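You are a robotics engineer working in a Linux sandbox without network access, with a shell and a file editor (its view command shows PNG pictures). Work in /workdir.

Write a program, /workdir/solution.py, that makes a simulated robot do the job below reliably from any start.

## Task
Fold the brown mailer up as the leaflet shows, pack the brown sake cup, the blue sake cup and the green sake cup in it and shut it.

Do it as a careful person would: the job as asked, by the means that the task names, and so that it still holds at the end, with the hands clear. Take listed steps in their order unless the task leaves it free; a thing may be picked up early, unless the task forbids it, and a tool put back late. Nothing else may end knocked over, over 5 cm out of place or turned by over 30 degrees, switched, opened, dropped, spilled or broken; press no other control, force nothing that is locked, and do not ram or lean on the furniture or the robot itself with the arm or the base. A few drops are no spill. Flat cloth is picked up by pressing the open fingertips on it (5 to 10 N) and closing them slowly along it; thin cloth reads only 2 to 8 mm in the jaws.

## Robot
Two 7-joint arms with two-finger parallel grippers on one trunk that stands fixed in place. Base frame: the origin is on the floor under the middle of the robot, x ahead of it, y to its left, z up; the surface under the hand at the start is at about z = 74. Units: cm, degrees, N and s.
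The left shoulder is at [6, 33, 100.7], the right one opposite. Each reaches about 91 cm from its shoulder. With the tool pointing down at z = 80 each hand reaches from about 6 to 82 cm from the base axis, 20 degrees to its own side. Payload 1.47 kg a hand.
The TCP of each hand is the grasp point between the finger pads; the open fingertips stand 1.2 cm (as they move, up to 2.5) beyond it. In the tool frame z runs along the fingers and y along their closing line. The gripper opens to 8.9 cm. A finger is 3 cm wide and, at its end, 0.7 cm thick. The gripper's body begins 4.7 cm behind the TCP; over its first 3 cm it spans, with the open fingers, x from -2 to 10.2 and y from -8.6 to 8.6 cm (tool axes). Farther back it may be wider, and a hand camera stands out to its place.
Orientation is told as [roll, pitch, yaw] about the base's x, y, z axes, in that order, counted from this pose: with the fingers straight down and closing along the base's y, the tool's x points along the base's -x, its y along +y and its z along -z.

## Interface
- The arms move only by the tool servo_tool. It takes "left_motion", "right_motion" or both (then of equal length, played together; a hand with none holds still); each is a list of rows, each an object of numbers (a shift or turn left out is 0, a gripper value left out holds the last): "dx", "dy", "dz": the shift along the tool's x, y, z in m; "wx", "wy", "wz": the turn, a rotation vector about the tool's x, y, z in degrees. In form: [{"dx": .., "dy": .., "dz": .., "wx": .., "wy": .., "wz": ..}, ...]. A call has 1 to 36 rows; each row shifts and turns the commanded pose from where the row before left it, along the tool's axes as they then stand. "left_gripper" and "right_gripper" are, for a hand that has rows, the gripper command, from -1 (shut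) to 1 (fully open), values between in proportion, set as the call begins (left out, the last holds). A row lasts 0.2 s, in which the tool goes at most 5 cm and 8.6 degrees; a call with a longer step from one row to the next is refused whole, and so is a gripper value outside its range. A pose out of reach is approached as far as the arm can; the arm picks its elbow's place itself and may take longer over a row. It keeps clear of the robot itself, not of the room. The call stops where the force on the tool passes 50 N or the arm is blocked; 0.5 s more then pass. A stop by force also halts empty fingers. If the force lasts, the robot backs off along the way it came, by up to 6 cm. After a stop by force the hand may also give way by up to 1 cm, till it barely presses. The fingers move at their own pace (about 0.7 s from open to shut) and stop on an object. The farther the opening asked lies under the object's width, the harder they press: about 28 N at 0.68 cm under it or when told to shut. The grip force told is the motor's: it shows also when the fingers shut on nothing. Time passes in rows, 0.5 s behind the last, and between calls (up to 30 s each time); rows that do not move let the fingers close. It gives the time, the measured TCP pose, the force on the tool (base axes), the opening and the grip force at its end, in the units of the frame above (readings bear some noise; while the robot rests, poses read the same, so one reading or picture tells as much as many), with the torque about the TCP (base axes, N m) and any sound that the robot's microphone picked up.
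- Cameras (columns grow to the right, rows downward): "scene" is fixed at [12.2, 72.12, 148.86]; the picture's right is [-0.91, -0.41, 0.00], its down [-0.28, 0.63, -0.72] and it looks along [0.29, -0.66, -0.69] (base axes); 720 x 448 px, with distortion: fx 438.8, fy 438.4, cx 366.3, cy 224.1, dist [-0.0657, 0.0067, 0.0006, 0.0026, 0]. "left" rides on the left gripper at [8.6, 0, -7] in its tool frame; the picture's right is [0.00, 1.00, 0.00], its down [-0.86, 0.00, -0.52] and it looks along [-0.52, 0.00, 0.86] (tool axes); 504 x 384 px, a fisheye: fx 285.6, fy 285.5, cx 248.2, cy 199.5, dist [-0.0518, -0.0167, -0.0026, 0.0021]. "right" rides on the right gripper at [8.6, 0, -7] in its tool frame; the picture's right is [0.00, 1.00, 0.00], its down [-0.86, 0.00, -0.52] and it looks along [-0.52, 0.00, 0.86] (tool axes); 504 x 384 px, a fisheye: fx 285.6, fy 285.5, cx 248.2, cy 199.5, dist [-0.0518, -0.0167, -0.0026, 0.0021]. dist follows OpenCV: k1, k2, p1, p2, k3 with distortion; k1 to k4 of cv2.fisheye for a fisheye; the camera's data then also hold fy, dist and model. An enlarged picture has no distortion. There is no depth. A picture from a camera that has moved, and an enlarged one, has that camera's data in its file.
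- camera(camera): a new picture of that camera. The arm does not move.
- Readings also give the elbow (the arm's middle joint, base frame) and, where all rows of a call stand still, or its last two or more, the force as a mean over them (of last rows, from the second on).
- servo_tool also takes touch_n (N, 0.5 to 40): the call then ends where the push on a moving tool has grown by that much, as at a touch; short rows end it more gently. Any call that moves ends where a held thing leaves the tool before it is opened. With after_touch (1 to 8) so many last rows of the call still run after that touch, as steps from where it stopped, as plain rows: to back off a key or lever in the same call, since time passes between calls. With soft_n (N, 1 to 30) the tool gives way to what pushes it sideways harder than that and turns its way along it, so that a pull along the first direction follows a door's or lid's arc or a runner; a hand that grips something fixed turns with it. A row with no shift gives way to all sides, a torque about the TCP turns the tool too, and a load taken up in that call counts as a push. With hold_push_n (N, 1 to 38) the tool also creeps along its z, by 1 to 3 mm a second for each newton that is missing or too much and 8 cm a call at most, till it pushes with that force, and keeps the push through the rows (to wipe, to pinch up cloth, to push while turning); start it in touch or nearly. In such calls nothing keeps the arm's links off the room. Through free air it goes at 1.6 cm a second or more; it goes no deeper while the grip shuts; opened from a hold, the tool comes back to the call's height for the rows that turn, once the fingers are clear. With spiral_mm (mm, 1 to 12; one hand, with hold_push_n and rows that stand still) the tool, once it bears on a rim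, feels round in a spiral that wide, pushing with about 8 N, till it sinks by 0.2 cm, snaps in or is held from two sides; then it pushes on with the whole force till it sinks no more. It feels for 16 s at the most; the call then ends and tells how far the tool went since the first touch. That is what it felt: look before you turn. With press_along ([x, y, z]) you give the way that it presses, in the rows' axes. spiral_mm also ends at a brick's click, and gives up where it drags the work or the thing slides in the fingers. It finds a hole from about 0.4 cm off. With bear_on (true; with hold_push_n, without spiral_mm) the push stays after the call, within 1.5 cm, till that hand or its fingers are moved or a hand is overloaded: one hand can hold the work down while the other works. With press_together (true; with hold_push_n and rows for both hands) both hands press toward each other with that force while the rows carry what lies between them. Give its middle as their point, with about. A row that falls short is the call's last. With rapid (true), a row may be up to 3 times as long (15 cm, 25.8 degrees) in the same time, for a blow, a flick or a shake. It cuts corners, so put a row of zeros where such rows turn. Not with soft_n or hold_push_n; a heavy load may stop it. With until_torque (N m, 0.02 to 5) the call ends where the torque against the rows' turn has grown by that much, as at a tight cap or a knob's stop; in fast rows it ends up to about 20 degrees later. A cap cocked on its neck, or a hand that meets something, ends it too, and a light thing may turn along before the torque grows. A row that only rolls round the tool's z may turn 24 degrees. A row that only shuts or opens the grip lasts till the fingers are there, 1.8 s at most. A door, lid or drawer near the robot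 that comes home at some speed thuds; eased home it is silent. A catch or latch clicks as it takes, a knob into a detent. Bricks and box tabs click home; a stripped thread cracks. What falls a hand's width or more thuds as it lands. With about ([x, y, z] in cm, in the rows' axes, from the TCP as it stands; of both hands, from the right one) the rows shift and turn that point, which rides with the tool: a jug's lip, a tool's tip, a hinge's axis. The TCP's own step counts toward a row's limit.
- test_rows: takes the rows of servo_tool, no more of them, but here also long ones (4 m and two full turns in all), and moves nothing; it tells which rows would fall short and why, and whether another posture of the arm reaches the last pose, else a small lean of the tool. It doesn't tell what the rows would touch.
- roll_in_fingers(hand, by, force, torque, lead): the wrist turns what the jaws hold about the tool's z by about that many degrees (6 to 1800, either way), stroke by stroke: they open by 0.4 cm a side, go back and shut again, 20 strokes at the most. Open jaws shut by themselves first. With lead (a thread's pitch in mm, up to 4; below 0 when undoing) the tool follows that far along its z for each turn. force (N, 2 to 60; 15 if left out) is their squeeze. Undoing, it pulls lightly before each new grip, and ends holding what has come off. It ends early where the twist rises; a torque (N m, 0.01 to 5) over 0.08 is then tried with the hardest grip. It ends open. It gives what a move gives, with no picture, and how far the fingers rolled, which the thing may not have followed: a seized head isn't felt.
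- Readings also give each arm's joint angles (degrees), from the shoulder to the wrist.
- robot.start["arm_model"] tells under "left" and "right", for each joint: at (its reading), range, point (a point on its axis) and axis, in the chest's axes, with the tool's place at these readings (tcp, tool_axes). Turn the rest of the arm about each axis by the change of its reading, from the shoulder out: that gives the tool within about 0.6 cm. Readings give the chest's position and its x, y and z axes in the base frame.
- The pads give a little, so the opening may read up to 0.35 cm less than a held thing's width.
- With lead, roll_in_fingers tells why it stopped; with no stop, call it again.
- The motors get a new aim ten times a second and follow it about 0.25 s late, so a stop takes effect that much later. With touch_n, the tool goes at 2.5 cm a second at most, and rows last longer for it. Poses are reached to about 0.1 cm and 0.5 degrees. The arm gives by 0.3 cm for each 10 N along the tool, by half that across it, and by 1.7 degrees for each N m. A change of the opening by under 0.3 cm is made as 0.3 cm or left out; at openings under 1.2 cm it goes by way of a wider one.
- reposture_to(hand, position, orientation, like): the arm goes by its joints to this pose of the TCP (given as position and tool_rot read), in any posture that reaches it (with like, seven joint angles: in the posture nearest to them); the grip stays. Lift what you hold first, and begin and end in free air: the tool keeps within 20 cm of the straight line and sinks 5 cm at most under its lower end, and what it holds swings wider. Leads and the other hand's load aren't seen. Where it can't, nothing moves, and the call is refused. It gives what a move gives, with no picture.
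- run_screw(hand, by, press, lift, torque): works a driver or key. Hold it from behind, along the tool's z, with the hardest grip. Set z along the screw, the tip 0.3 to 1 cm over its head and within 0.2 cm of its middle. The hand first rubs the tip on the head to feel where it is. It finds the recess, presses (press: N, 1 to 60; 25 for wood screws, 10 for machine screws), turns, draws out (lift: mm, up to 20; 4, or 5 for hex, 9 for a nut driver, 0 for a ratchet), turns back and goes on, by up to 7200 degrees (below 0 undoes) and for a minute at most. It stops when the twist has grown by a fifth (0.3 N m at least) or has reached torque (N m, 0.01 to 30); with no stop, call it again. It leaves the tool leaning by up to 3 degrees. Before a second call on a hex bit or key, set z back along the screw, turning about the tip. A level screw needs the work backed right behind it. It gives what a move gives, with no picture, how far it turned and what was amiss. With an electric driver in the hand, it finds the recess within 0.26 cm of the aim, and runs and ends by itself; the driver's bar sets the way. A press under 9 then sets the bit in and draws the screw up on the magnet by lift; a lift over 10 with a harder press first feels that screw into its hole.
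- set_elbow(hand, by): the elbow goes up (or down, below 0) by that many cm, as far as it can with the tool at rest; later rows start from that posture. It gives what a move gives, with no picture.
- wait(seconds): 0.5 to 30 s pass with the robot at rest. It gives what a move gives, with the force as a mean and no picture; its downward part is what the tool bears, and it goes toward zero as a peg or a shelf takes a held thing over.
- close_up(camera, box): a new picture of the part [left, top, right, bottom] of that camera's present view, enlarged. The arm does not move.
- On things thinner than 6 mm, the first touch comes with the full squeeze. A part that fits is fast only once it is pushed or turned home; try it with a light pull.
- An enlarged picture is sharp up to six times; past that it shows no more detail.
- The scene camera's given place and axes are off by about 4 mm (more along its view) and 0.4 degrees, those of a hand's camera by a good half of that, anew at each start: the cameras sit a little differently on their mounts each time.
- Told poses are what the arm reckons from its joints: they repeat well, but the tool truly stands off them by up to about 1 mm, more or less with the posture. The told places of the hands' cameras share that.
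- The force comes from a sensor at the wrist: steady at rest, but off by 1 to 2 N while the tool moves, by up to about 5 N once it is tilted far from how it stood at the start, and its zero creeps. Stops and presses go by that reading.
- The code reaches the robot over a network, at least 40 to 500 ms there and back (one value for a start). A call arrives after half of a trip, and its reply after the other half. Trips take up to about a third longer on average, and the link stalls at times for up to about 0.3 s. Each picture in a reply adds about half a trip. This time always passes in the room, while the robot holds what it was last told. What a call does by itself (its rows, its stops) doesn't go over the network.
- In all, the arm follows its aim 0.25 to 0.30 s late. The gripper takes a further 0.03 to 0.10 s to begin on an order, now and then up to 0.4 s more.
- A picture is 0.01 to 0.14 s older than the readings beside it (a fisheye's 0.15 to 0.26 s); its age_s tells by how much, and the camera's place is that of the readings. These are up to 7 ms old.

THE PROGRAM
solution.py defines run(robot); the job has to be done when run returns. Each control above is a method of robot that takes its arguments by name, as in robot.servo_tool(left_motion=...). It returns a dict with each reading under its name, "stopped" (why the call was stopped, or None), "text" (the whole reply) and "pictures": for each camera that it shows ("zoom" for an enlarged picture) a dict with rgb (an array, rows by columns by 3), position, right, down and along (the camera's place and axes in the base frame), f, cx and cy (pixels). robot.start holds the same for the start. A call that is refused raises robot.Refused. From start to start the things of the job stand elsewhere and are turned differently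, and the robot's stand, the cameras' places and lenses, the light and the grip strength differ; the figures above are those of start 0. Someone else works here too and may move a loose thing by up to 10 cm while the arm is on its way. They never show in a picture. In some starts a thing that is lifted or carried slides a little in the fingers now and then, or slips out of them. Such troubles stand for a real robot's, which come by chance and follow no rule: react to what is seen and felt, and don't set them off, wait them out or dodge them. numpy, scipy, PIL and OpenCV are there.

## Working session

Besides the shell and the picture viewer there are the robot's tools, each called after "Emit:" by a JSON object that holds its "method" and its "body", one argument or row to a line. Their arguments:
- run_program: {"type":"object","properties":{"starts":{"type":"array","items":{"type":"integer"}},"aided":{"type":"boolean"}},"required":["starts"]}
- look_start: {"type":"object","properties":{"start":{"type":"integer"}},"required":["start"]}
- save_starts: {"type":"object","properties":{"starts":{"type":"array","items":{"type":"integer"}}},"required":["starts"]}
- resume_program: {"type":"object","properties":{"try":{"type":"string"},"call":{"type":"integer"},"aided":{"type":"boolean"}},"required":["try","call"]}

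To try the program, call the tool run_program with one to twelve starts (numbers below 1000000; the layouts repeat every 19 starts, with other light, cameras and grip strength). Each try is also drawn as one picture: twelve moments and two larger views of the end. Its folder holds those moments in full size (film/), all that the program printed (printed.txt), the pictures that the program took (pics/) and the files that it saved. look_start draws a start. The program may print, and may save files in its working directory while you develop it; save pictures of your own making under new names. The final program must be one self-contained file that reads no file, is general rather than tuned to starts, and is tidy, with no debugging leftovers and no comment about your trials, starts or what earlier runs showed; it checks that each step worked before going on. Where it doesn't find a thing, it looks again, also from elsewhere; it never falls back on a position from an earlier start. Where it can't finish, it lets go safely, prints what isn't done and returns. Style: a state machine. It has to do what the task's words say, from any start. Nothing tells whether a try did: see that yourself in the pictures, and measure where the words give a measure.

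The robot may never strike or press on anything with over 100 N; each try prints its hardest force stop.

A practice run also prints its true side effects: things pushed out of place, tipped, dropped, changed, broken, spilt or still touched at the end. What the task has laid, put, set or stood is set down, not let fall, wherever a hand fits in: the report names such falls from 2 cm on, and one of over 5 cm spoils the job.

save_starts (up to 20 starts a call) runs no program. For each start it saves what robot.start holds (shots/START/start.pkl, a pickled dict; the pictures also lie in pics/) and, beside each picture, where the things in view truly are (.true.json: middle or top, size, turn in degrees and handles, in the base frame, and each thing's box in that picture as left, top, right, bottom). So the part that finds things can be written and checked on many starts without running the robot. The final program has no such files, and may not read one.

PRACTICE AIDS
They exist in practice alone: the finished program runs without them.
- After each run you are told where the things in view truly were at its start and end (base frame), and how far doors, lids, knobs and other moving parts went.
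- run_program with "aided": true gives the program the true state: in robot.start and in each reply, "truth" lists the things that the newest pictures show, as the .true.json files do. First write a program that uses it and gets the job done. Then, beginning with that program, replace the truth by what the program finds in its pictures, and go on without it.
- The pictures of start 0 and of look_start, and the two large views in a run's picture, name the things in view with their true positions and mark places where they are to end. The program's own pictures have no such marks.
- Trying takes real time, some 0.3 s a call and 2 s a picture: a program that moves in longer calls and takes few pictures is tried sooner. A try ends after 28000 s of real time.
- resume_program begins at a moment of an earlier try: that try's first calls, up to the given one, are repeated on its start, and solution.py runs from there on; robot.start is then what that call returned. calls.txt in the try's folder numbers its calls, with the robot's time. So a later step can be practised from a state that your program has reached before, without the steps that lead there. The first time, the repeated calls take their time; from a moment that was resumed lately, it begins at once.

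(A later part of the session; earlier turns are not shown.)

```bash
cd /workdir && cat dev/core.py
```

```text
from collections import namedtuple
from functools import partial

import numpy as np
import cv2
from scipy.ndimage import map_coordinates
from scipy.optimize import approx_fprime, least_squares
from scipy.spatial.transform import Rotation as Rot

TABLE = 74.0
DOWN = np.diag([-1.0, 1.0, -1.0])      # tool axes with the fingers straight down
FULL = 8.9                             # widest opening
HANDS = ('left', 'right')
SIDE = {'left': 1, 'right': -1}
OTHER = {'left': 'right', 'right': 'left'}
ELBOW_OUT = {'left': [-115, 35, 135, 125, -12, 74, 117], 'right': [-85, 22, 124, 117, -8, 67, 132]}   # joint angles


class Failed(Exception):
    """A step did not work."""


def vec(*values):
    return np.array(values, float)


def sin(angle):
    return np.sin(np.radians(angle))


def cos(angle):
    return np.cos(np.radians(angle))


def turn(*rotvec):
    return Rot.from_rotvec(rotvec, degrees=True).as_matrix()


def sweep(first, last, step=6.0):
    return np.linspace(first, last, int(np.ceil(abs(last - first) / step)) + 1)


def heading(angle):
    return vec(cos(angle), sin(angle))


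def raised(pose, by):
    return pose[0] + vec(0, 0, by), pose[1]


def drawn_back(pose, by):
    return pose[0] - by * pose[1][:, 2], pose[1]


def yaw_and_lean(hand, axes):
    """Splits a tool's orientation; the yaw is counted within the range of that hand's wrist."""
    lean = Rot.align_vectors([-axes[:, 2]], [[0, 0, 1]])[0]
    flat = lean.as_matrix().T @ axes @ DOWN
    yaw = SIDE[hand] * np.degrees(np.arctan2(flat[1, 0], flat[0, 0]))
    return SIDE[hand] * ((yaw + 40) % 360 - 40), lean.as_rotvec(degrees=True)


def tip_length(opening):
    """How far the fingertips stand beyond the TCP."""
    return np.sqrt(5.5 ** 2 - (opening / 2 - 0.9) ** 2) - 3.0


class Frame:
    """A place on the table: u ahead, v to the left, z up."""

    def __init__(self, x, y, yaw):
        self.origin, self.yaw = vec(x, y, TABLE), yaw
        self.axes = turn(0, 0, yaw)

    def point(self, uvz):
        return self.origin + np.asarray(uvz, float) @ self.axes.T

    def local(self, xyz):
        return (np.asarray(xyz, float) - self.origin) @ self.axes

    def pose(self, uvz, yaw=0, lean=(0, 0), opening=0.0, at=(0, 0, 0)):
        """The tool pose that puts the gripper's point `at` (tool axes, from the middle of the
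        fingertips) on `uvz`, with the hand leaning toward +u and +v by `lean` degrees."""
        axes = self.axes @ turn(-lean[1], lean[0], 0) @ turn(0, 0, yaw) @ DOWN
        return self.point(uvz) - axes @ (vec(*at) + vec(0, 0, tip_length(opening))), axes


class Arms:
    """Turns lists of poses into servo rows and keeps track of the commanded poses."""

    def __init__(self, robot):
        self.robot, self.reading = robot, robot.start
        self.aim = {hand: self.pose(hand) for hand in HANDS}
        self.clicks = 0
        self.log = None

    def pose(self, hand):
        angles = self.reading[hand + '_tool_rot']
        return (vec(*self.reading[hand + '_position']),
                Rot.from_euler('xyz', angles, degrees=True).as_matrix() @ DOWN)

    def force(self, hand):
        return vec(*self.reading[hand + '_contact_force'])

    def opening(self, hand):
        return self.reading[hand + '_opening']

    def is_near(self, hand, pose, slack):
        place, axes = self.pose(hand)
        return max(np.linalg.norm(place - pose[0]), 14 * Rot.from_matrix(axes.T @ pose[1]).magnitude()) < slack

    def move(self, hand, way, opening=None, step=4.0, **options):
        return self.move_both({hand: way}, {hand: opening}, step, **options)

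    def move_both(self, ways, openings, step=4.0, carrying=False, **options):
        """Plays the ways together. Returns whether a touch that was asked for has ended them."""
        before = dict(self.aim)
        counts = np.max([self._counts(hand, way, step) for hand, way in ways.items()], axis=0)
        rows = {hand: self._rows(hand, way, counts) for hand, way in ways.items()}
        grips = {hand + '_gripper': float(np.clip(2 * width / FULL - 1, -1, 1))
                 for hand, width in openings.items() if width is not None}
        for first in range(0, counts.sum(), 36):
            motions = {hand + '_motion': rows[hand][first:first + 36] for hand in ways}
            try:
                self.reading = self.robot.servo_tool(**motions, **grips, **options)
            except self.robot.Refused as refusal:
                self.aim = {hand: self.pose(hand) for hand in HANDS}
                raise Failed(f'a move was refused: {refusal}') from refusal
            self.clicks += 'click' in self.reading['text']
            if self.reading['stopped']:
                break
        stopped = self.reading['stopped'] or ''
        for hand, way in ways.items():
            self.aim[hand] = self.pose(hand) if stopped or 'hold_push_n' in options else way[-1]
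        if self.log: self.log(ways)
        for hand in ways:
            if not self.is_near(hand, self.aim[hand], 3.2):
                self.aim[hand] = self.pose(hand)
                raise Failed(f'the {hand} hand does not reach its place')
        if not stopped or 'as much as was asked' in stopped:
            return bool(stopped)
        self.aim = {hand: self.pose(hand) for hand in HANDS}
        if carrying or 'left the tool' not in stopped:
            raise Failed('the arm was stopped: ' + stopped)
        for hand in set(HANDS) - set(ways):
            self.move(hand, [before[hand]])
        return self.move_both(self._rest(ways, before), openings, step, **options)

    def _rest(self, ways, before):
        """What is left of interrupted ways."""
        hand, way = next(iter(ways.items()))
        places = [place for place, _ in [before[hand]] + way]
        here = self.aim[hand][0]
        detours = [np.linalg.norm(here - p) + np.linalg.norm(q - here) - np.linalg.norm(q - p)
                   for p, q in zip(places, places[1:])]
        return {hand: way[int(np.argmin(detours)):] for hand, way in ways.items()}

    def settle(self, hand):
        """In free air: takes out what the commanded pose has strayed from its record."""
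        goal = self.aim[hand]
        for slack in (0.2, 0.5):
            if self.is_near(hand, goal, slack):
                return
            self.aim[hand] = self.pose(hand)
            self.move(hand, [goal])
        raise Failed(f'the {hand} hand does not reach its place')

    def reposture(self, hand):
        """In free air: brings the elbow, which strays while the wrist turns, back to its own side."""
        place, axes = self.aim[hand]
        angles = Rot.from_matrix(axes @ DOWN).as_euler('xyz', degrees=True)
        try:
            self.reading = self.robot.reposture_to(hand=hand, position=place.tolist(), orientation=angles.tolist(),
                                                   like=ELBOW_OUT[hand])
        except self.robot.Refused as refusal:
            print(f'The {hand} arm keeps its posture: {refusal}')
        if self.log: self.log({hand: [self.aim[hand]]})
        self.settle(hand)

    def grip(self, hand, opening):
        self.move(hand, [self.aim[hand]] * 3, opening)

    def _counts(self, hand, way, step):
        counts = []
        for (p, P), (q, Q) in zip([self.aim[hand]] + way, way):
            twist, length = Rot.from_matrix(P.T @ Q).as_rotvec(degrees=True), np.linalg.norm(q - p)
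            most = 23.0 if length < 1e-6 and np.hypot(*twist[:2]) < 1e-6 else 8.4
            counts.append(max(1, int(np.ceil(max(length / step, np.linalg.norm(twist) / most)))))
        return counts

    def _rows(self, hand, way, counts):
        rows = []
        for (p, P), (q, Q), count in zip([self.aim[hand]] + way, way, counts):
            twist = Rot.from_matrix(P.T @ Q).as_rotvec(degrees=True) / count
            for _ in range(count):
                shift = P.T @ (q - p) / count / 100
                values = (round(float(value), 8) for value in (*shift, *twist))
                rows.append(dict(zip(('dx', 'dy', 'dz', 'wx', 'wy', 'wz'), values)))
                P = P @ turn(*twist)
        return rows
```

```bash
cd /workdir && sed -n 1,300p dev/steps.py
```

```text
class Hands:
    """Ways of getting about and of holding the mailer, which the steps of the job share."""

    def __init__(self, robot):
        self.robot = robot
        self.arms = Arms(robot)
        self.box = None
        self.folds = dict.fromkeys(CREASES, 0.0)
        self.pinching = {}
        self.pressing = {}
        self.note = lambda *a: None

    def travel(self, hand, pose, opening=None, height=HIGH):
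        """Goes up, over and down to a pose. The wrist turns at the end that is farther from the other hand."""
        ends = [self.arms.aim[hand], pose]
        inward = SIDE[hand] * (ends[0][0][1] - pose[0][1]) > 0
        outer, inner = ends if inward else ends[::-1]
        (yaw0, lean0), (yaw1, lean1) = (yaw_and_lean(hand, axes) for _, axes in (outer, inner))
        reach = np.interp(height, (16, HIGH), (70, 58))
        first, last = (vec(min(x, reach), y, max(z, TABLE + height)) for (x, y, z), _ in (outer, inner))
        middle = np.clip(45 * SIDE[hand], *sorted((yaw0, yaw1))) if abs(yaw1) < 45 else yaw1
        way = [(first, turn(*lean0) @ turn(0, 0, yaw) @ DOWN) for yaw in sweep(yaw0, middle, 90)]
        for share in (0.5, 1.0):
            axes = turn(*(lean0 + share * (lean1 - lean0))) @ turn(0, 0, middle + share * (yaw1 - middle)) @ DOWN
            way.append((first + share * (last - first), axes))
        way = way if inward else way[::-1]
        self.arms.move(hand, way + [raised(pose, min(0.8, way[-1][0][2] - pose[0][2])), pose], opening)
        self.arms.settle(hand)

    def dwell(self, seconds):
        """Holds a fold still, so that the crease takes its set."""
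        calls = int(np.ceil(seconds / 30))
        for _ in range(calls):
            self.robot.wait(seconds=seconds / calls)

    def press(self, hand, pose, push):
        """Holds the card down, from a pose that just touches it, with this push (box axes, N)."""
        arms = self.arms
        arms.move(hand, [raised(pose, 1.0)], step=2.0)
        free = arms.force(hand)
        self.pressing[hand] = pose
        arms.move(hand, [raised(pose, -0.35)], step=0.15)
        for _ in range(4):
            missing = self.box.axes @ vec(*push) + arms.force(hand) - free
            if np.linalg.norm(missing) < 3.0:
                return
            place, axes = arms.aim[hand]
            arms.move(hand, [(place + np.clip(missing / STIFFNESS, -0.6, 0.6), axes)])
        if (arms.force(hand) - free)[2] < 10:
            raise Failed('the holding hand found no support')

    def pinch(self, hand, way, release, retreat):
        """Goes this way and takes a panel between the fingers. The opening and the shifts to leave by are kept."""
        if self.arms.move(hand, way, step=2.0, touch_n=9.0):
            raise Failed('the fingers met something on their way to the card')
        self.pinching[hand] = release, retreat
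        self.arms.grip(hand, 0.0)
        if not 0.05 < self.arms.opening(hand) < 0.6:
            raise Failed('the card is not between the fingers')

    def let_go(self, hand):
        if hand in self.pressing:
            pose = self.pressing.pop(hand)
            self.arms.move(hand, [pose, raised(pose, 0.3), drawn_back(pose, 3.0)], step=2.0)
        if hand in self.pinching:
            opening, back = self.pinching.pop(hand)
            self.arms.grip(hand, opening)
            self.arms.move(hand, [(self.arms.aim[hand][0] + shift, self.arms.aim[hand][1]) for shift in back], step=3.0)

    def back_out(self):
        """After a mishap: the working hand leaves along its fingers, so that it lifts nothing."""
        arms = self.arms
        for hand in set(HANDS) - set(self.pinching) - set(self.pressing):
            if arms.aim[hand][0][2] < TABLE + HIGH - 4:
                try:
                    if arms.opening(hand) > 0.1:
                        arms.grip(hand, arms.opening(hand) + 1.5)
                    arms.move(hand, [drawn_back(arms.aim[hand], 8.0)], step=2.0)
                except Failed as trouble:
                    print(f'Trouble in backing out: {trouble}.')

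    def front_grip(self, hand, wall=90, box=None, packed=False):
        """The pose that holds the front wall at this angle; in a packed box, above the cups and inside the wing."""
        box, side = box or self.box, SIDE[hand]
        v, z, lean = (2.8, 4.6, 10) if packed else (5, 3.3, 20)
        place, axes = box.pose((-BASE_U, v * side, z), 270 * side, (0, lean * side))
        crease, swing = box.point((-BASE_U, 0, HALF)), turn(*box.axes[:, 1] * (wall - 90))
        return crease + swing @ (place - crease), swing @ axes

    def hold_front(self, hand, packed=False):
        """Takes the front wall between the fingers, which also squares the box."""
        place, axes = self.front_grip(hand, 85 if packed else 90, packed=packed)
        ahead = -self.box.axes[:, 0]
        sag = 0.0 if packed else np.clip(WALL * cos(self.folds['front wall']) - 1.0, 0, 2.0)
        above = -axes[:, 2] * (3.0 if packed else 5.0) + sag * ahead
        clear = above + ahead * (3.0 if packed else 0.0)
        self.travel(hand, (place + clear, axes), 3.0 if packed else 6.0)
        way = [(place + shift, axes) for shift in (above, sag * ahead, 0)]
        self.pinch(hand, way, 2.4 if packed else 5.0, [above, clear])

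    def lid_grip(self, hand, wall):
        """The pose that holds the lid, across its wing, with the back wall at this angle."""
        box, side = self.box, SIDE[hand]
        place, axes = box.pose((BASE_U, 7.5 * side, 12.0), 270 * side, (0, 50 * side))
        crease, swing = box.point((BASE_U, 0, HALF)), turn(*box.axes[:, 1] * (90 - wall))
        return crease + swing @ (place - crease), swing @ axes

    def hold_lid(self, hand, first, last):
        """Takes the lid with the back wall at the first angle and turns the wall to the last."""
        pose = self.lid_grip(hand, first)
        self.travel(hand, drawn_back(pose, 7.5), 7.0)
        self.pinch(hand, [pose], 5.0, [-7.0 * pose[1][:, 2]])
        self.arms.move(hand, [self.lid_grip(hand, wall) for wall in sweep(first, last, 4)])

    def hold_flat(self, hand, pose, opening, push):
        self.travel(hand, raised(pose, 2.0), opening)
        self.press(hand, pose, push)

    def hold_rim(self, hand):
        """Presses on the outer rim of a side wall, clear of the wing's way."""
        side = SIDE[hand]
        pose = self.box.pose((2.5, side * (BASE_V + HALF), WALL + CARD), 270 * side, (0, 24 * side), at=(-0.75, 0, 0))
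        self.travel(hand, (pose[0] + self.box.axes @ (0, 4 * side, 1.5), pose[1]), 0.0)
        self.press(hand, pose, (0, 0, -20))

    def at_edge(self, edge, angle, back=0.0, below=0.0, lean=0.0):
        """The narrow side of the shut fingers on the free edge of a panel that stands at this angle."""
        out, slope = vec(*edge.out, 0), max(angle, 90)
        across, up = edge.length * heading(angle) - below * heading(slope) + (back, 0)
        inward = np.round(self.box.pose((0, 0, 0))[1].T @ self.box.axes @ -out)
        return self.box.pose(vec(*edge.hinge, up) + across * out, 0, lean * out[:2], at=1.5 * inward)

    def lift_edge(self, hand, edge):
        """Raises a panel that lies flat: a fingertip pushes on its free edge and carries it up by friction.
        The first stroke leaves the edge a little above the table, so the second one holds better."""
        arms = self.arms
        outward = self.box.axes @ vec(*edge.out, 0)
        inward = np.round(self.at_edge(edge, 0)[1].T @ -outward).tolist()

        def stroke(first, last, push):
            rises = edge.length * (sin(sweep(first, last, 2.5)) - sin(first))
            arms.move(hand, [raised(arms.aim[hand], rise) for rise in [0, *rises]],
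                      hold_push_n=push, press_along=inward)
            return np.linalg.norm(arms.force(hand) - free) > 1.5

        def follow(first, last, ease):
            shift = arms.aim[hand][0] - self.at_edge(edge, first)[0]
            way = [self.at_edge(edge, a, ease * (a - first) / (last - first)) for a in sweep(first, last, 5)]
            arms.move(hand, [(place + shift, axes) for place, axes in way], step=0.6)

        for attempt, push in enumerate((13, 11, 15, 12, 16, 12)):
            self.travel(hand, raised(self.at_edge(edge, 0, 1.2), 0.6), 0.0, height=3)
            free = arms.force(hand)
            way = [self.at_edge(edge, 0, 0.8, below) for below in sweep(-0.36, 0.04, 0.1)]
            arms.move(hand, way + [self.at_edge(edge, 0, -0.6, 0.04)], step=0.3)
            error = (arms.pose(hand)[0] - self.at_edge(edge, 0)[0]) @ outward
            if (arms.force(hand) - free) @ outward < 1.5:
                raise Failed('the fingertip finds no edge')
            self.box.origin += outward * np.clip(error, -0.4, 0.8)
            self.note('lift edge %.2f %.1f' % (error, (arms.force(hand) - free) @ outward))
            done, held = False, stroke(0, 21, push)
            if held and attempt % 2 == 0:
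                follow(21, 8, 0.4)
            elif held and stroke(21, 33, 10):
                follow(33, 50, 0.0)
                done = True
            self.note('lift %d %s %s' % (attempt, held, done))
            place, axes = arms.aim[hand]
            arms.move(hand, [(place + outward * ((self.at_edge(edge, 0, 2.0)[0] - place) @ outward), axes)], step=1.0)
            arms.aim[hand] = arms.pose(hand)
            if done:
                return
        raise Failed('the edge slips off the fingertip')

    def swing(self, edge, angle):
        """The pose that carries a panel at this angle, once its edge is off the table."""
        back = np.interp(angle, (45, 90), (-0.45, 0.0)) + HALF * sin(angle)
        below = np.interp(angle, (45, 75), (0.55, 1.3))
        return self.at_edge(edge, angle, back, below, max(0, angle - 90) / 3)

    def swing_up(self, hand, edge, angle):
        self.travel(hand, self.at_edge(edge, 8, 1.2, 0.55), height=3)
        self.arms.move(hand, [self.swing(edge, a) for a in sweep(8, angle, 5)], step=0.8)


class Steps(Hands):
    """The manoeuvres. Each begins with both hands free and the mailer just seen."""

    def __init__(self, robot):
        super().__init__(robot)
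        self.eyes = Eyes(robot)
        self.locked = set()            # the sides whose inner walls have clicked home
        self.packed = {}               # the places of the cups that stand in the mailer
        self.missed = 0                # how often the present cup could not be gripped

    def slide(self, goal):
        if self.folds['back wall'] < 30:
            return self.slide_blank(goal)
        hand, packed = 'left' if 20 < self.folds['right outer wall'] < 80 else 'right', len(self.locked) == 2
        self.hold_front(hand, packed)
        self.arms.move(hand, [self.front_grip(hand, 85 if packed else 90, goal, packed)], step=1.5)
        self.box = goal

    def slide_blank(self, goal):
        """Slides the flat blank, a fingertip in each notch between ear and wing."""
        def cage(frame, hand, v, z):
            return frame.pose((12.3, SIDE[hand] * v, z), 270 * SIDE[hand], at=(-1.5, 0, 0))

        box, arms = self.box, self.arms
        for hand in HANDS:
            self.travel(hand, cage(box, hand, 12.6, 0.8), 0.0, height=15)
        arms.move_both({hand: [cage(box, hand, 12.6, -0.04)] for hand in HANDS}, {}, step=0.08)
        frames = [Frame(*(box.origin + share * (goal.origin - box.origin))[:2], box.yaw + share * (goal.yaw - box.yaw))
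                  for share in np.linspace(0, 1, 7)]
        arms.move_both({hand: [cage(frame, hand, 11.5, -0.04) for frame in frames] for hand in HANDS}, {}, step=0.6)
        arms.move_both({hand: [cage(goal, hand, 12.6, 0.0), cage(goal, hand, 13, 6)] for hand in HANDS}, {}, step=2)
        self.box = goal

    def fold_front_wall(self):
        box, edge = self.box, Edge((-BASE_U, -2.8), (-1, 0), WALL)
        self.travel('right', self.at_edge(edge, 30, 2.5), 0.0, height=11)
        self.hold_flat('left', box.pose((2.6, 0, CARD), 180, (30, 0), FULL, (1.5, 0, 0)), FULL, (-6, 0, -25))
        if self.folds['front wall'] < 18:
            self.lift_edge('right', edge)
        self.swing_up('right', edge, 141)
        self.dwell(45)
        self.note('front peak')
        way = [self.swing(edge, a) for a in sweep(135, 70, 5)]
        self.arms.move('right', way + [self.at_edge(edge, 60, 2)], step=1.5)
        self.let_go('left')

    def lift_flap(self):
        """Bends the tuck flap up a little, as a handle for the lid and the back wall."""
        box, edge = self.box, Edge((FLAP_U, 1), (1, 0), FLAP)
        self.travel('left', raised(self.at_edge(edge, 0, 1.2), 12), 0.0)
        self.hold_flat('right', box.pose((13.8, -2, CARD), -270, (0, -35), 3.0, (1.5, 0, 0)), 3.0, (6, 0, -25))
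        self.lift_edge('left', edge)
        self.swing_up('left', edge, 65)
        self.arms.move('left', [self.swing(edge, 40), self.at_edge(edge, 30, 2.5)], step=2.0)
        self.let_go('right')

    def fold_back_wall(self):
        """Swings lid and back wall up by the tuck flap, then bends the wall past upright."""
        box, arms = self.box, self.arms

        def chain(angle, flap, reach):
            """The point on the outer face of wall, lid and flap this far from the back crease, and its slope."""
            bends = np.cumsum([angle, min(7.0, angle), flap])
            runs = np.clip([reach, reach - WALL, reach - WALL - LID], 0, [WALL, LID, FLAP])
            slope = bends[runs > 0][-1]
            return runs @ heading(bends).T + HALF * heading(slope - 90), slope

        def hook(angle, flap, back=0.0):
            """The fingers behind the flap's edge. They come down upright, to stay clear of what stands beyond."""
            edge, slope = chain(angle, flap, WALL + LID + FLAP)
            lean = np.interp(angle, (0, 50), (np.interp(flap, (25, 45), (-4, 12)), 0))
            tip = edge - np.interp(slope, (30, 60), (1.7, 2.4)) * heading(max(slope, 90 - lean))
            return box.pose((BASE_U + tip[0] + back, -4, HALF + tip[1]), 270, (lean, 0), at=(0, -1.4, 0))

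        def push(angle, reach, lean):
            tip = chain(angle, 0, reach)[0]
            return box.pose((BASE_U + tip[0], -4, HALF + tip[1]), 180, (lean, 0), at=(-1.5, 0, 0))

        self.hold_flat('right', box.pose((0, -17.6, CARD), -270, (0, -22), 7.4, (1.5, 0, 0)), 7.4, (0, 0, -24))
        if self.folds['back wall'] < 40:
            self.travel('left', raised(hook(0, 25, 0.8), 4.0), 0.0, height=16)
            arms.move('left', [hook(0, 25, 0.8)], step=1.0, touch_n=5.0)
            way = [hook(0, flap) for flap in (25, 35, 45)]
            way += [hook(a, np.interp(a, (0, 10, 30, 90), (50, 55, 52, 45))) for a in sweep(2, 102, 4)]
            arms.move('left', way, step=1.5)
            self.dwell(15)
            arms.move('left', [hook(a, 35) for a in sweep(95, 35, 4)] + [hook(35, 35, 3)], step=2.0)
            self.note('back let down')
        self.travel('left', box.pose((23, -4, 9.0), 180, (15, 0), at=(-1.5, 0, 0)), 0.0,
                    height=12 if self.folds['back wall'] < 40 else HIGH)
        swing = [push(a, 13, np.interp(a, (45, 70), (34, 20))) for a in sweep(38, 104, 8)]
        swing += [push(108, 9, 20), push(113, 5.2, 15)]
        arms.move('left', swing, step=2.0)
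        arms.move('left', [push(a, 5.2, 10) for a in sweep(118, 141, 4)], step=1.0)
        self.dwell(45)
        self.note('back peak')
        way = [push(a, 5.2, 10) for a in sweep(137, 118, 4)] + swing[-1:-3:-1]
        arms.move('left', way + [push(a, 13, 20) for a in sweep(104, 60, 3)], step=1.0)
        self.let_go('right')

    def fold_ears(self, hand):
        """Pushes both ears of this hand's side round their creases and well past square."""
        side = SIDE[hand]

        def tip(end, lean, inward, v):
            lean = np.interp(inward, (0.4, 2.4), (lean, -6))
            uvz = end * (BASE_U - inward), side * v, 1.9 + max(inward, 0) / 6
            return self.box.pose(uvz, 90 * side, (end * lean, 54 * side))

        self.hold_front(OTHER[hand])
        for end, lean, height in ((-1, -6, HIGH), (1, 12, 6)):
            self.travel(hand, tip(end, lean, -3.0, 16.5), 0.0, height)
            way = ((-3.0, 12.7), (-1.4, 12.7), (0.4, 12.5), (1.5, 11.8), (2.4, 10.8), (2.8, 9.8), (2.7, 7.4))
```

```bash
cd /workdir && sed -n 300,600p dev/steps.py
```

```text
            way = ((-3.0, 12.7), (-1.4, 12.7), (0.4, 12.5), (1.5, 11.8), (2.4, 10.8), (2.8, 9.8), (2.7, 7.4))
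            self.arms.move(hand, [tip(end, lean, *point) for point in way], step=0.7)
            self.dwell(8)
            self.arms.move(hand, [tip(end, lean, 2.8, 16.5)], step=2.0)

    def raise_side(self, hand):
        """The holding hand tips the blank, so that a fingertip gets under the side's strip and swings it up."""
        arms, side, holder = self.arms, SIDE[hand], OTHER[hand]

        def tip(angle, radius):
            v, z = radius * heading(angle)
            return self.box.pose((-2.7, side * (BASE_V + v), z), 180, (0, 56 * side))

        self.hold_front(holder)
        self.travel(hand, tip(9.5, 15.5), 0.0, height=20)
        place, axes = self.front_grip(holder)
        roll, pivot = turn(*self.box.axes[:, 0] * 6 * side), self.box.origin
        arms.move(holder, [(pivot + roll @ (place - pivot) + vec(0, 0, 3.6), roll @ axes)], step=0.7)
        arms.move(hand, [tip(12, 11.8)], step=2.0)
        arms.move(holder, [self.front_grip(holder, 87 if self.locked else 80)], step=0.7)
        way = [tip(a, np.interp(a, (12, 22, 35, 100), (11.8, 11.5, 10.9, 10.2))) for a in sweep(12, 102)]
        arms.move(hand, way, step=1.2)
        self.dwell(15)
        self.note('side up')
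        arms.move(hand, [tip(a, 10.3) for a in sweep(96, 40)] + [tip(40, 15)], step=1.5)
        arms.move(holder, [self.front_grip(holder)], step=0.7)

    def straddle_side(self, hand, v, z, opening=0.0, tilt=0):
        """The pose with the outer fingertip's gripping face at v, leaning away from the lid and tilted outward."""
        side = SIDE[hand]
        u, lean = np.interp(z, (4, 8), (-0.8, -1.8)), np.interp(z, (3, 8), (-10, -24))
        yaw = side * np.interp(v - opening, (11, 17), (0, 15))
        return self.box.pose((u, side * v, z), yaw, (lean, side * tilt), opening, (0, side * opening / 2, 0))

    def roll_side(self, hand):
        """One finger rolls the inner wall down and out, against the other that backs the outer wall.
        For the first side the other hand keeps the back wall square, so that its ear is not in the way."""
        arms, holder, tip = self.arms, OTHER[hand], partial(self.straddle_side, hand)
        if self.folds[hand + ' wall top'] + self.folds[hand + ' inner wall'] < 60:
            near = (22.5, 6.5), (19.5, 7.0), (16.5, 9.2), (13.3, 10.3), (11.8, 10.4)
            over = (10.5, 10.5), (8, 9.8), (6.0, 8.3)
            spread = (7.9, 8.3, 2.1), (10.0, 8.3, 4.2), (12.1, 8.3, 6.3), (11.8, 5.3, 6.3), (11.0, 4.8, 5.5)
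        else:                          # it has been rolled and has sprung back, so it lies over the ears
            near = (16.5, 6.0, 5.3, 35), (15.3, 3.9, 5.3, 35), (12.2, 4.9, 5.3, 30)
            over, spread = [(10.3, 5.0, 5.3, 25)], [(10.3, 4.8, 5.3)]
        if self.locked:
            self.hold_front(holder)
        else:
            self.hold_lid(holder, min(self.folds['back wall'], 83), 83)
        self.travel(hand, tip(*near[0]), (*near[0], 0.0)[2])
        arms.move(hand, [tip(*point) for point in near[1:]], step=1.0)
        if not self.locked:
            arms.move(holder, [self.lid_grip(holder, wall) for wall in (85, 87.5, 90)])
        arms.move(hand, [tip(*point) for point in over], step=1.0)
        self.note('roll 1')
        for point in (*spread, (10.3, 4.1, 4.7), (10.05, 3.4, 3.9), (10.05, 1.5, 3.9)):
            arms.move(hand, [tip(*point)] * 2, point[2], step=0.7)
        self.dwell(30)

    def seat_tab(self, hand):
        """Squeezes the rolled wall flat, then pinches it anew and draws the inner wall down until its tab clicks."""
        arms, clicks, tip = self.arms, self.arms.clicks, partial(self.straddle_side, hand)
        for z, opening in ((1.6, 3.0), (1.9, 2.3), (2.2, 1.6)):
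            arms.move(hand, [tip(10.05, z, opening)] * 2, opening, step=0.7)
        arms.move(hand, [tip(9.95, 2.3, 0.95)] * 3, 0.0)
        self.note('squeezed')
        for opening in (0.8, 0.0, 0.5, 0.0):
            arms.grip(hand, 2.0)
            arms.move(hand, [tip(10.5, 2.5, 2.0)], step=0.7)
            self.note('opened')
            arms.move(hand, [tip(9.95, 2.5, 0.95)] * 3, opening)
            for z in sweep(1.6, -0.2, 0.3):
                if arms.clicks == clicks and np.linalg.norm(arms.force(hand)) < 40:
                    arms.move(hand, [tip(9.95, z, 0.95)], step=0.3)
            self.note('tab drawn')
            arms.move(hand, [arms.pose(hand)], step=1.0)
            if arms.clicks > clicks:
                break
        arms.grip(hand, 3.0)
        self.note('roll open')
        arms.move(hand, [tip(9.95, 3.0, 0.95), tip(9.95, 9.5, 0.95)])

    def lock_side(self, hand):
        """Rolls a side wall and presses its tab home in the slot. A wall that stands rolled is only pressed again."""
        def tip(z):
            return self.box.pose((-0.5, 9.3 * SIDE[hand], z), 0, (-16, 0))

        arms, clicks = self.arms, self.arms.clicks
        rolled = self.folds[hand + ' outer wall'] > 83 and self.folds[hand + ' inner wall'] > 70
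        if rolled:
            self.travel(hand, tip(10), 0.0)
        else:
            self.roll_side(hand)
            self.seat_tab(hand)
        arms.move(hand, [tip(8.5)] * 2, 0.0)
        for depth in (5.8, 5.2):
            arms.move(hand, [tip(7.2), tip(depth)], step=0.3, touch_n=30.0)
            self.note('top pressed')
            if arms.clicks > clicks:
                break
        arms.move(hand, [tip(7.5), tip(10)])
        if arms.clicks == clicks and not rolled:
            raise Failed(f'the {hand} inner wall did not click home')
        self.locked.add(hand)

    @staticmethod
    def cup_grip(cup, frame, foot):
        """The pose that holds a cup with its foot at this point of the frame, leaning away from the lid."""
        return frame.pose(vec(*foot) + (-0.3, 0, CUP_HEIGHT - 1.5), 0, (-18, 0), cup.width)

    @staticmethod
    def room(cup, frame, opening, others):
        """The least gap, up to 0.3 cm, that a cup at the frame's origin and the fingers leave to other cups."""
        gaps = [0.3]
        for other, place in others.items():
            u, v, _ = frame.local(place)
            gaps.append(np.hypot(u, v) - (cup.width + other.width) / 2)
            gaps.append(np.hypot(max(abs(u + 0.6) - 1.7, 0), max(abs(v) - opening / 2 - 0.9, 0)) - other.width / 2)
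        return min(gaps)

    def find_cup(self, cup):
        """Looks down on the table to the right of the mailer. Returns the places of the cups there, and the view."""
        for x, y, z in ((44, -22, 24), (37, -28, 30), (54, -26, 30), (44, -14, 34)):
            self.travel('right', Frame(x, y, 0).pose((0, 0, z), -30, (12, -6), FULL), FULL)
            view = self.eyes.view('right')
            spots = {other: spot_cup(other, view, 0.5, Frame(x, y - 8, 0), (22, 18)) for other in CUPS}
            places = {other: fit_cup(other, [view], spot)[0] for other, (spot, share) in spots.items() if share > 0.65}
            if cup in places:
                return places, view
        raise Failed(f'the {cup.name} cup is not to be seen')

    def reach_cup(self, cup):
        """Brings the open fingers over a cup, and sees that it is still there. Returns the pose that holds it."""
        def grip(place):
            return self.cup_grip(cup, Frame(*place[:2], yaw), (0, 0, place[2]))

        for _ in range(3):
            others, overview = self.find_cup(cup)
            place, opening = others.pop(cup), cup.width + 3.0
            yaws = sorted(CUP_YAWS, key=lambda yaw: -self.room(cup, Frame(*place[:2], yaw), opening + 1.0, others))
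            yaw = yaws[(self.missed - 1) % len(yaws)]
            self.travel('right', raised(grip(place), 3.5), opening, height=14)
            closer, share = fit_cup(cup, [overview, self.eyes.view('right')], place)
            self.note('cup seen %s %s %.2f yaw %d' % (np.round(place, 1), np.round(closer, 1), share, yaw))
            if share > 0.7 and np.linalg.norm(closer[:2] - place[:2]) < 1.0:
                return grip(closer)
        raise Failed(f'the {cup.name} cup is not where it was seen')

    def holds(self, cup):
        return abs(self.arms.opening('right') + 0.1 - cup.width) < 0.4

    def pick_cup(self, cup):
        self.missed += 1
        pose = self.reach_cup(cup)
        self.arms.move('right', [raised(pose, 3.5)])
        if self.arms.move('right', [pose], step=1.5, touch_n=4.0):
            raise Failed(f'the fingers met something on their way to the {cup.name} cup')
        self.arms.grip('right', 0.0)
        if not self.holds(cup):
            raise Failed(f'the {cup.name} cup is not between the fingers')
        self.missed = 0
        return pose

    def free_place(self, cup):
        """The cup's own place in the mailer, unless a packed cup has strayed there."""
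        def room(place):
            frame = Frame(*self.box.point((*place, 0))[:2], self.box.yaw)
            return min(self.room(cup, frame, cup.width + 0.8, self.packed), -0.2)

        return max([cup.place, *((u, v) for u in (1.9, 0.3, -1.3) for v in sweep(-4.2, 4.2, 0.7))], key=room)

    def set_down(self, pose):
        """Lowers the held cup until it stands, which should be at about this pose, and lets go of it."""
        arms = self.arms
        if not arms.move('right', [raised(pose, -0.8)], step=0.25, touch_n=3.0, carrying=True):
            raise Failed('the cup finds no floor')
        self.note('cup down %.2f' % (arms.aim['right'][0][2] - pose[0][2]))
        arms.grip('right', arms.opening('right') + 0.8)
        arms.move('right', [raised(arms.aim['right'], 2.0)], step=1.5)

    def pack(self, cup):
        """Carries a cup over the side wall and sets it down. If it can't be got in, it goes back to where it stood."""
        def pose(u, v, floor):
            return self.cup_grip(cup, self.box, (u, v, floor))

        arms, (u, v) = self.arms, self.free_place(cup)
        home = self.pick_cup(cup)
        over = raised(home, pose(0, 0, 8.5)[0][2] - home[0][2])
        try:
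            arms.move('right', [raised(home, 1.5)], step=1.0, carrying=True)
            arms.move('right', [over, pose(-1.2, -16, 8.5), pose(-1.2, v, 8.5)], step=2.0, carrying=True)
            self.note('over the box')
            way = [pose(min(u, 0), v, 4.6), pose(u, v, CARD + 2.0)]
            if arms.move('right', way, step=2.0, touch_n=8.0, carrying=True):
                raise Failed(f'the {cup.name} cup met something on its way into the mailer')
            self.set_down(pose(u, v, CARD))
        except Failed:
            if self.holds(cup):
                here = arms.aim['right']
                arms.move('right', [raised(here, over[0][2] - here[0][2]), over, raised(home, 2.0)], carrying=True)
                self.set_down(home)
            raise
        arms.move('right', [pose(min(u, 0) - 1, v, 7.0), pose(-4, -6, 12.0)], step=2.0)

    def crease_flap(self):
        """Bends the tuck flap down in front of the held lid."""
        def tip(angle, gap=0.0):
            z, u = 4.2 * heading(-angle) + (HALF + gap) * heading(90 - angle)
            u += BASE_U + 0.7 * np.tanh((90 - angle) / 10)
            return self.box.pose((u, 0, HALF + WALL + LID + z), -270, (np.interp(angle, (100, 150), (0, -18)), 0))

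        self.hold_lid('left', 88, 88)
        self.travel('right', tip(15, 1.0), 0.0)
        self.arms.move('right', [tip(a) for a in sweep(20, 150)], step=1.0)
        self.dwell(2)
        self.arms.move('right', [tip(a) for a in sweep(144, 60)], step=2.0)

    def fold_wing(self, hand):
        """Pushes the wing on this hand's side round its crease, then squeezes it toward the lid."""
        arms, side, holder = self.arms, SIDE[hand], OTHER[hand]

        def tip(inward, v, opening=0.0):
            """The front finger's gripping face this far ahead of the lid."""
            return self.box.pose((BASE_U - inward + opening / 2, side * v, 11.5), 90 * side, (0, 58 * side), opening)

        if self.folds[holder + ' wing'] < 30:
            self.hold_lid(holder, 88, 88)
        else:
            self.hold_front(holder, packed=True)
        self.travel(hand, tip(-3.2, 17), 0.0)
        way = ((-3.2, 12.4), (-1.4, 12.4), (0.5, 12.2), (1.8, 11.3), (2.9, 10.2), (3.1, 9.0), (3.1, 7.2))
        arms.move(hand, [tip(*point) for point in way], step=0.7)
        arms.move(hand, [tip(3.1, 15)], step=2.0)
        arms.move(hand, [tip(2.4, 15, 5.6)] * 3, 5.6)
        arms.move(hand, [tip(2.4, 8.6, 5.6)], step=1.0)
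        for point in ((2.4, 8.4, 4.2), (2.4, 8.0, 2.8), (2.4, 6.4, 2.8), (1.7, 6.0, 2.0), (1.0, 6.0, 1.3)):
            arms.move(hand, [tip(*point)] * 2, point[2], step=0.7)
        self.dwell(3)
        for inward, opening in ((2.0, 2.4), (2.8, 4.0)):
            arms.move(hand, [tip(inward, 6.6, opening)] * 2, opening)
        arms.move(hand, [tip(2.8, 15, 4.0)], step=1.5)

    def shut_lid(self):
        self.hold_rim('left')
        if self.folds['lid'] < 65:
            self.tuck_lid()
        self.press_lid()
        self.let_go('left')

    def tuck_lid(self):
        """One finger swings the lid down while the other bends the tuck flap in behind the front wall."""
        arms = self.arms

        def along(angle, length):
            """The point on a panel's outer face, from its crease; the angle is counted from upright."""
            return length * heading(90 + angle) + HALF * heading(angle)

        def straddle(lid, lean, opening, reach=7.0):
            u, z = vec(BASE_U, WALL + HALF) + along(lid, reach) - opening / 2 * heading(-lean)
            return self.box.pose((u, -1, z), -90, (lean, 0), opening)

        def tuck(lid, flap):
            """Puts the front fingertip where the flap has this angle."""
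            span = along(lid, 7.0) - LID * heading(90 + lid) - along(lid + flap, 3.8)
            lean, opening = -np.degrees(np.arctan2(span[1], span[0])), np.linalg.norm(span)
            arms.move('right', [straddle(lid, lean, opening)] * 2, opening, step=0.5)

        self.travel('right', straddle(-15, 10, FULL, 8), FULL)
        swing = [straddle(lid, np.interp(lid, (-15, 15, 46), (10, 15, 8)), FULL, np.interp(lid, (0, 15), (8, 7)))
                 for lid in sweep(-15, 46, 4)]
        arms.move('right', swing, step=1.0)
        arms.move('right', [straddle(48, 8, 7.0)] * 2, 7.0)
        for lid, flap in ((48, 62), (48, 76), (48, 89), (48, 101), (49, 112), (56, 112), (63, 112)):
            tuck(lid, flap)
        for opening in (4.5, 6.0):
            arms.move('right', [straddle(65, -10, opening)] * 2, opening)
        self.note('flap in')
        swing = [straddle(lid, np.interp(lid, (66, 90), (-8, 5)), 6.0) for lid in sweep(66, 91, 3)]
        arms.move('right', swing, step=0.5)
        arms.move('right', [raised(arms.aim['right'], 4)], step=0.7)

    def press_lid(self):
        def tip(z):
            return self.box.pose((-3.4, -1, z), -90)

        self.travel('right', tip(11.0), 0.0, height=13)
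        self.arms.move('right', [tip(5.9)], step=0.4, touch_n=18.0)
        self.dwell(5)
        self.note('lid pressed')
        self.arms.move('right', [tip(10)], step=0.4)
```

```bash
cd /workdir && cat dev/job.py dev/model.py dev/aid.py
```

```text
State = namedtuple('State', 'name place act usual done')

FLAT_PLACE, RIGHT_PLACE, LEFT_PLACE, PACK_PLACE = (34.3, 15.5), (42, 20), (46, 6), (42, 7)
VIEWPOINTS = ((-2, 16, 30, 14), (5, 13, 36, 8), (-6, 19, 33, 16))   # ahead, aside, up and lean of the hands
TRIES = 3


class Job(Steps):
    """The state machine: look; if the state's goal is met go on, else act and look again."""

    def __init__(self, robot):
        super().__init__(robot)
        self.states = list(self.plan())

    def plan(self):
        """The states, in the leaflet's order. Each tells the angles that its creases usually spring back to."""
        def fold(name, place, act, usual, slack):
            return State(name, place, act, usual, lambda: all(self.folds[c] > a - slack for c, a in usual.items()))

        def lock(hand, place):
            parts = 'outer wall', 'wall top', 'inner wall', 'front ear', 'back ear'
            usual = dict.fromkeys(['front wall', 'back wall', *(f'{hand} {part}' for part in parts)], 89)
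            return State(f'lock the {hand} inner wall', place, partial(self.lock_side, hand), usual,
                         lambda: hand in self.locked and self.folds[hand + ' outer wall'] > 83)

        def pack(cup):
            return State(f'pack the {cup.name} cup', PACK_PLACE, partial(self.pack, cup), {},
                         lambda: cup in self.packed)

        yield fold('fold up the front wall', FLAT_PLACE, self.fold_front_wall, {'front wall': 84}, 8)
        yield fold('lift the tuck flap', FLAT_PLACE, self.lift_flap, {'flap': 30}, 13)
        yield fold('fold up the back wall', FLAT_PLACE, self.fold_back_wall, {'back wall': 80}, 13)
        for hand in HANDS:
            ears = {f'{hand} front ear': 82, f'{hand} back ear': 82}
            yield fold(f'fold in the {hand} ears', RIGHT_PLACE, partial(self.fold_ears, hand), ears, 25)
        for hand, place in (('right', RIGHT_PLACE), ('left', LEFT_PLACE)):
            wall = {f'{hand} outer wall': 50}
            yield fold(f'raise the {hand} outer wall', place, partial(self.raise_side, hand), wall, 17)
            yield lock(hand, place)
        yield from map(pack, CUPS)
        yield fold('fold the tuck flap', PACK_PLACE, self.crease_flap, {'flap': 80}, 12)
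        for hand in ('right', 'left'):
            yield fold(f'fold the {hand} wing', PACK_PLACE, partial(self.fold_wing, hand), {f'{hand} wing': 95}, 15)
        yield fold('shut the lid', PACK_PLACE, self.shut_lid, {'lid': 91}, 4)

    def run(self):
        try:
            self.survey({})
            while self.states:
                self.work_at(self.states[0])
                self.states.pop(0)
        except Failed as trouble:
            print(f'Stopped: {trouble}.')
            print('Not done:', '; '.join(state.name for state in self.states))

    def work_at(self, state):
        tries = slides = 0
        while not state.done():
            if tries == TRIES:
                raise Failed(f'could not {state.name}')
            usual = {}
            try:
                if self.is_at(state.place, 1.5 + 0.5 * slides):
                    tries, slides, usual = tries + 1, 0, state.usual
                    state.act()
                else:
                    slides += 1
                    tries += slides > TRIES
                    self.slide(Frame(*state.place, 0))
            except Failed as trouble:
                print(f'Trouble with "{state.name}": {trouble}.')
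                self.back_out()
            self.survey(usual)

    def is_at(self, place, slack):
        return np.linalg.norm(self.box.origin[:2] - place) < min(slack, 2.5) and abs(self.box.yaw) < 5

    def clear_hands(self, viewpoint):
        """Lets go, and takes each hand to where its camera sees the whole mailer from that hand's side.
        A hand that is held up tries again after the other one."""
        ahead, aside, up, lean = viewpoint
        middle = self.box.point((8 * cos(self.folds['back wall']), 0, 0))[:2] if self.box else MIDDLE
        waiting = sorted(HANDS, key=lambda hand: hand in self.pinching or hand in self.pressing)
        for _ in range(2 * TRIES):
            hand = waiting.pop(0)
            side = SIDE[hand]
            try:
                self.let_go(hand)
                self.travel(hand, Frame(*middle, 0).pose((ahead, aside * side, up), 270 * side, (0, lean * side), FULL))
                self.arms.reposture(hand)
            except Failed as trouble:
                print(f'Trouble in getting clear: {trouble}.')
                waiting.append(hand)
            if not waiting:
                self.arms.move_both({hand: [self.arms.aim[hand]] * 3 for hand in HANDS}, dict.fromkeys(HANDS, FULL))
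                return
        raise Failed('the hands do not get clear')

    def survey(self, usual):
        """Measures where the mailer is, how far its creases are folded and which cups stand in it."""
        for viewpoint in VIEWPOINTS:
            self.clear_hands(viewpoint)
            views = [self.eyes.view(hand) for hand in HANDS]
            if self.eyes.calibrated:
                shape = recognise(Shape([*self.box.origin[:2], self.box.yaw, *self.folds.values()]), usual, views)
            else:
                shape = self.eyes.find_blank(views)
            if self.eyes.calibrated and shape.fit > 0.65:
                break
        else:
            raise Failed('the mailer is not to be seen')
        self.box, self.folds = shape.frame, shape.folds
        if len(self.locked) == 2:
            self.packed = dict(cups_in(self.box, views))
        self.note('survey %.2f' % shape.fit)


# The mailer, in its own frame: u toward the lid, v to the left, from the middle of its base.
CARD, HALF = 0.28, 0.14
BASE_U, BASE_V = 5.15, 9.83
WALL, LID, FLAP = 6.3, 9.95, 5.7
FLAP_U = BASE_U + WALL + LID
HIGH = 27.0                            # TCP height that clears the standing lid
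MIDDLE = (42, 14)                      # of the table's part that both hands work on
STIFFNESS = vec(14, 14, 30)            # of an arm, N/cm

Edge = namedtuple('Edge', 'hinge out length')
Panel = namedtuple('Panel', 'parent hinge axis outline')
Cup = namedtuple('Cup', 'name width place')
CUPS = (Cup('brown', 4.4, (1.9, -4.2)), Cup('blue', 4.0, (2.0, 4.3)), Cup('green', 3.6, (-1.4, 0.3)))
CUP_YAWS = (-45, -70, -20, -95, 0)     # ways to turn the hand that takes a cup, the handiest first
CUP_HEIGHT, GLAZE, SLEEVE = 3.8, (2.35, 3.75), 0.17    # the glaze shows between these heights, above a paper sleeve


def rectangle(u0, u1, v0, v1):
    return [(u0, v0), (u1, v0), (u1, v1), (u0, v1)]


def blank():
    """The panels of the flat blank, each with its crease; parents come first."""
    flap = [(21.41, 8.25), (24.9, 8.25), (26.45, 7.6), (27.1, 6.05)]
    ear = vec((5.45, 9.5), (11.25, 9.5), (11.15, 11.8), (9.6, 14.25), (5.85, 14.25), (5.45, 13.85))
    wing = vec((11.75, 8.7), (20.8, 8.7), (18.9, 14.1), (15.95, 14.1), (14.36, 13.0), (12.96, 11.7), (11.96, 10.2))
    inner = vec((-4.9, 16.83), (4.9, 16.83), (4.65, 22.95), (-4.65, 22.95))
    panels = {
        'base': Panel(None, (0, 0), (0, 0), rectangle(-BASE_U, BASE_U, -BASE_V, BASE_V)),
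        'front wall': Panel('base', (-BASE_U, 0), (0, 1), rectangle(-11.45, -BASE_U, -9.5, 9.5)),
        'back wall': Panel('base', (BASE_U, 0), (0, -1), rectangle(BASE_U, 11.45, -9.5, 9.5)),
        'lid': Panel('back wall', (11.45, 0), (0, -1), rectangle(11.45, FLAP_U, -8.7, 8.7)),
        'flap': Panel('lid', (FLAP_U, 0), (0, -1), flap + [(u, -v) for u, v in flap[::-1]])}
    for hand, s in SIDE.items():
        panels.update({
            f'{hand} front ear': Panel('front wall', (0, s * 9.5), (s, 0), ear * (-1, s)),
            f'{hand} back ear': Panel('back wall', (0, s * 9.5), (s, 0), ear * (1, s)),
            f'{hand} wing': Panel('lid', (0, s * 8.7), (s, 0), wing * (1, s)),
            f'{hand} outer wall': Panel('base', (0, s * BASE_V), (s, 0), rectangle(-5.3, 5.3, s * BASE_V, s * 16.14)),
            f'{hand} wall top': Panel(f'{hand} outer wall', (0, s * 16.14), (s, 0),
                                      rectangle(-4.95, 4.95, s * 16.14, s * 16.83)),
            f'{hand} inner wall': Panel(f'{hand} wall top', (0, s * 16.83), (s, 0), inner * (1, s))})
    return panels


PANELS = blank()
CREASES = list(PANELS)[1:]


import pickle
np.set_printoptions(suppress=True)
def short(n): return ''.join({'left':'L','right':'R','front':'f','back':'b','ear':'e','wall':'','outer':'out','inner':'in','wing':'w'}.get(w,w) for w in n.split())
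def true_folds(T): return {n[13:].replace('lid wing','wing').replace('tuck ',''):t['now'] for n,t in T.items() if 'now' in t}
def true_box(T):
    m=T.get('brown mailer'); return m and Frame(m['centre'][0],m['centre'][1],(m['yaw']+270)%360-180)
def true_cups(L): return {c:vec(*t['centre']) for t in L if 'cup' in t['name'] for c in CUPS if abs(sorted(t['size'])[1]-c.width)<.15}
def arm_line(m,q):
    R=np.eye(3); t=np.zeros(3); P=[]; A=[]
    for p,a,d in zip(np.array(m['point']),np.array(m['axis']),np.array(q)-m['at']):
        Q=turn(*a/np.linalg.norm(a)*d); P.append(R@p+t); A.append(R@a); t=t+R@(p-Q@p); R=R@Q
    tcp=R@m['tcp']+t; K=[P[0]-[0,0,26],P[0],P[2],P[3],P[4]+A[4]*((P[3]-P[4])@A[4]),P[4],P[6],P[6]+(tcp-P[6])*.4]
    return np.vstack([np.linspace(a,b,12) for a,b in zip(K,K[1:])])
class Spy:
    """records the truth beside each picture"""
    def __init__(s,r): s.r=r; s.truth=[]; s.saved=[]
    def __getattr__(s,n): return getattr(s.r,n)
    def camera(s,camera):
        r=s.r.camera(camera=camera); s.truth+=r.get('truth',[]); s.saved.append((camera,r['pictures'][camera]['position'],r.get('truth',[]))); return r
class Watched(Job):
    """the real job, with a log"""
    clear=(99,); verbose=False; notes=(); count=0; detail=False
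    def __init__(s,robot):
        s.local=s.detail="touch" in vars(robot); super().__init__(robot if s.local else Spy(robot)); s.arms.log=s.log; s.note=s.dev_note; s.shown={}; s.looks=[]; s.joints=[]; s.file=open('log.txt','w') if not s.local else None; s.cups=true_cups(robot.start.get('truth',[])); s.worst=[1,0]
    def say(s,*a,always=False):
        if s.file: print(*a,file=s.file,flush=True)
        if s.detail or always: print(*a)
    def dev_note(s,tag):
        if tag.startswith('survey'):
            L,s.robot.truth=s.robot.truth,[]; T={t['name']:t for t in L}; b=true_box(T); F=true_folds(T)
            s.looks.append(dict(kind='survey',state=s.states[0].name,at=[x[:2] for x in s.robot.saved],truth=L,box=(*s.box.origin[:2],s.box.yaw),folds=dict(s.folds),mounts=s.eyes.mounts,greys=s.eyes.greys)); s.robot.saved=[]; pickle.dump(s.looks,open('looks.pkl','wb')); pickle.dump(s.joints,open('joints.pkl','wb'))
            N={k:v for k,v in s.folds.items() if abs(v-s.shown.get(k,0))>6}; s.shown.update(N); e=np.linalg.norm(b.origin-s.box.origin) if b else 0
            s.worst=[min(s.worst[0],float(tag[7:])),max(s.worst[1],e)]
            s.say('%.0fs'%s.arms.reading['time_s'],'(%.1f %.1f %.0f)'%(*s.box.origin[:2],s.box.yaw),'q'+tag[9:],'e%.1f'%e if e>.2 else '',' '.join('%s=%.0f'%(short(k),v)+('(%.0f)'%F[k] if k in F else '') for k,v in N.items()),' '.join('%s(%.1f %.1f)'%(c.name[:2],*s.box.local(p)[:2]) for c,p in s.packed.items()) if 'pack' in s.states[0].name else '','arms %.1f %s'%s.clear if s.clear[0]<15 else ''); s.clear=(99,)
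        elif tag.startswith('lift'):
            if tag not in('lift 0 True False','lift 1 True True') and not(tag.startswith('lift edge') and abs(float(tag.split()[2]))<.25): s.say('  ',tag)
        elif tag in('top pressed','tab drawn'): s.say('  ',tag,'F %.0f %.0f g %.0f %.0f c%d'%(s.arms.force('left')[2],s.arms.force('right')[2],s.arms.reading['left_finger_force'],s.arms.reading['right_finger_force'],s.arms.clicks))
        elif tag.startswith('cup'): s.say('  ',tag,*([np.round(p,1) for c,p in true_cups(s.robot.truth).items() if c.name in s.states[0].name] if 'seen' in tag and not s.local else []))
        elif tag in s.notes:
            for h in HANDS: s.robot.camera(camera=h)
            if s.local: s.robot.report(); s.robot.frames.append(s.robot.d.qpos.copy())
    def log(s,ways):
        A=s.arms; L=A.reading
        P,Q=[arm_line(s.robot.start['arm_model'][h],L[h+'_joint angles']) for h in HANDS]; D=np.linalg.norm(P[:,None]-Q,axis=2); i,k=np.unravel_index(D.argmin(),D.shape)
        s.joints.append((L['time_s'],s.states[0].name if s.states else '',D.min(),L['left_joint angles'],L['right_joint angles'],L['left_position'],L['right_position']))
        s.clear=min(s.clear,(round(D.min(),1),'t%.0f L%d R%d'%(L['time_s'],i//12,k//12)))
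        snd=[l for l in L['text'].split('\n') if 'heard' in l]
        if snd: s.say('  ',L['time_s'],snd[0][-40:],always='click' not in snd[0])
        for h,w in ways.items():
            p,R=A.pose(h); e=np.linalg.norm(p-w[-1][0]); ea=np.degrees(Rot.from_matrix(R.T@w[-1][1]).magnitude()); st=L['stopped'] or ''
            line=(' ',h[0],L['time_s'],np.round(s.box.local(p+R[:,2]*tip_length(A.opening(h))),1) if s.box else p,'F',np.round(A.force(h)),'e%.1f/%.0f'%(e,ea),'o',A.opening(h),st[:110])
            if s.verbose or s.count<8 and ((st and 'was asked' not in st and ('left the tool' not in st or 'pack' in s.states[0].name)) or (e>2.5 and not st) or ea>4):
                s.count+=not s.verbose; s.say(*line,always=True)
            elif s.file: print(*line,file=s.file,flush=True)
class Local(Watched):
    """stand-in: truth instead of pictures"""
    def survey(s,usual):
        s.clear_hands(VIEWPOINTS[0]); L=s.robot.camera('left')['truth']; T={t['name']:t for t in L}; s.box=true_box(T); F=true_folds(T); s.folds.update({k:v+(8 if v>60 and k!='lid' else 0) for k,v in F.items()})
        s.packed={c:p for c,p in true_cups(L).items() if np.all(np.abs(s.box.local(p))<(5,9,4))}
        N={k:v for k,v in F.items() if abs(v-s.shown.get(k,0))>2.5}; s.shown.update(N)
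        print('S %.0fs'%s.arms.reading['time_s'],'(%.1f %.1f %.0f)'%(*s.box.origin[:2],s.box.yaw),' '.join('%s=%.0f'%(short(k),v) for k,v in N.items()),'arms %.1f %s'%s.clear if s.clear[0]<16 else ''); s.clear=(99,); s.robot.report(); s.robot.frames.append(s.robot.d.qpos.copy())
    def reach_cup(s,cup):
        p=true_cups(s.robot.camera('left')['truth'])[cup]; pose=s.cup_grip(cup,Frame(*p[:2],-45),(0,0,p[2]-TABLE-1.9))
        s.travel('right',Frame(44,-22,0).pose((0,0,24),-30,(12,-6),FULL),FULL); s.travel('right',raised(pose,4.2),cup.width+3,height=14); return pose
```

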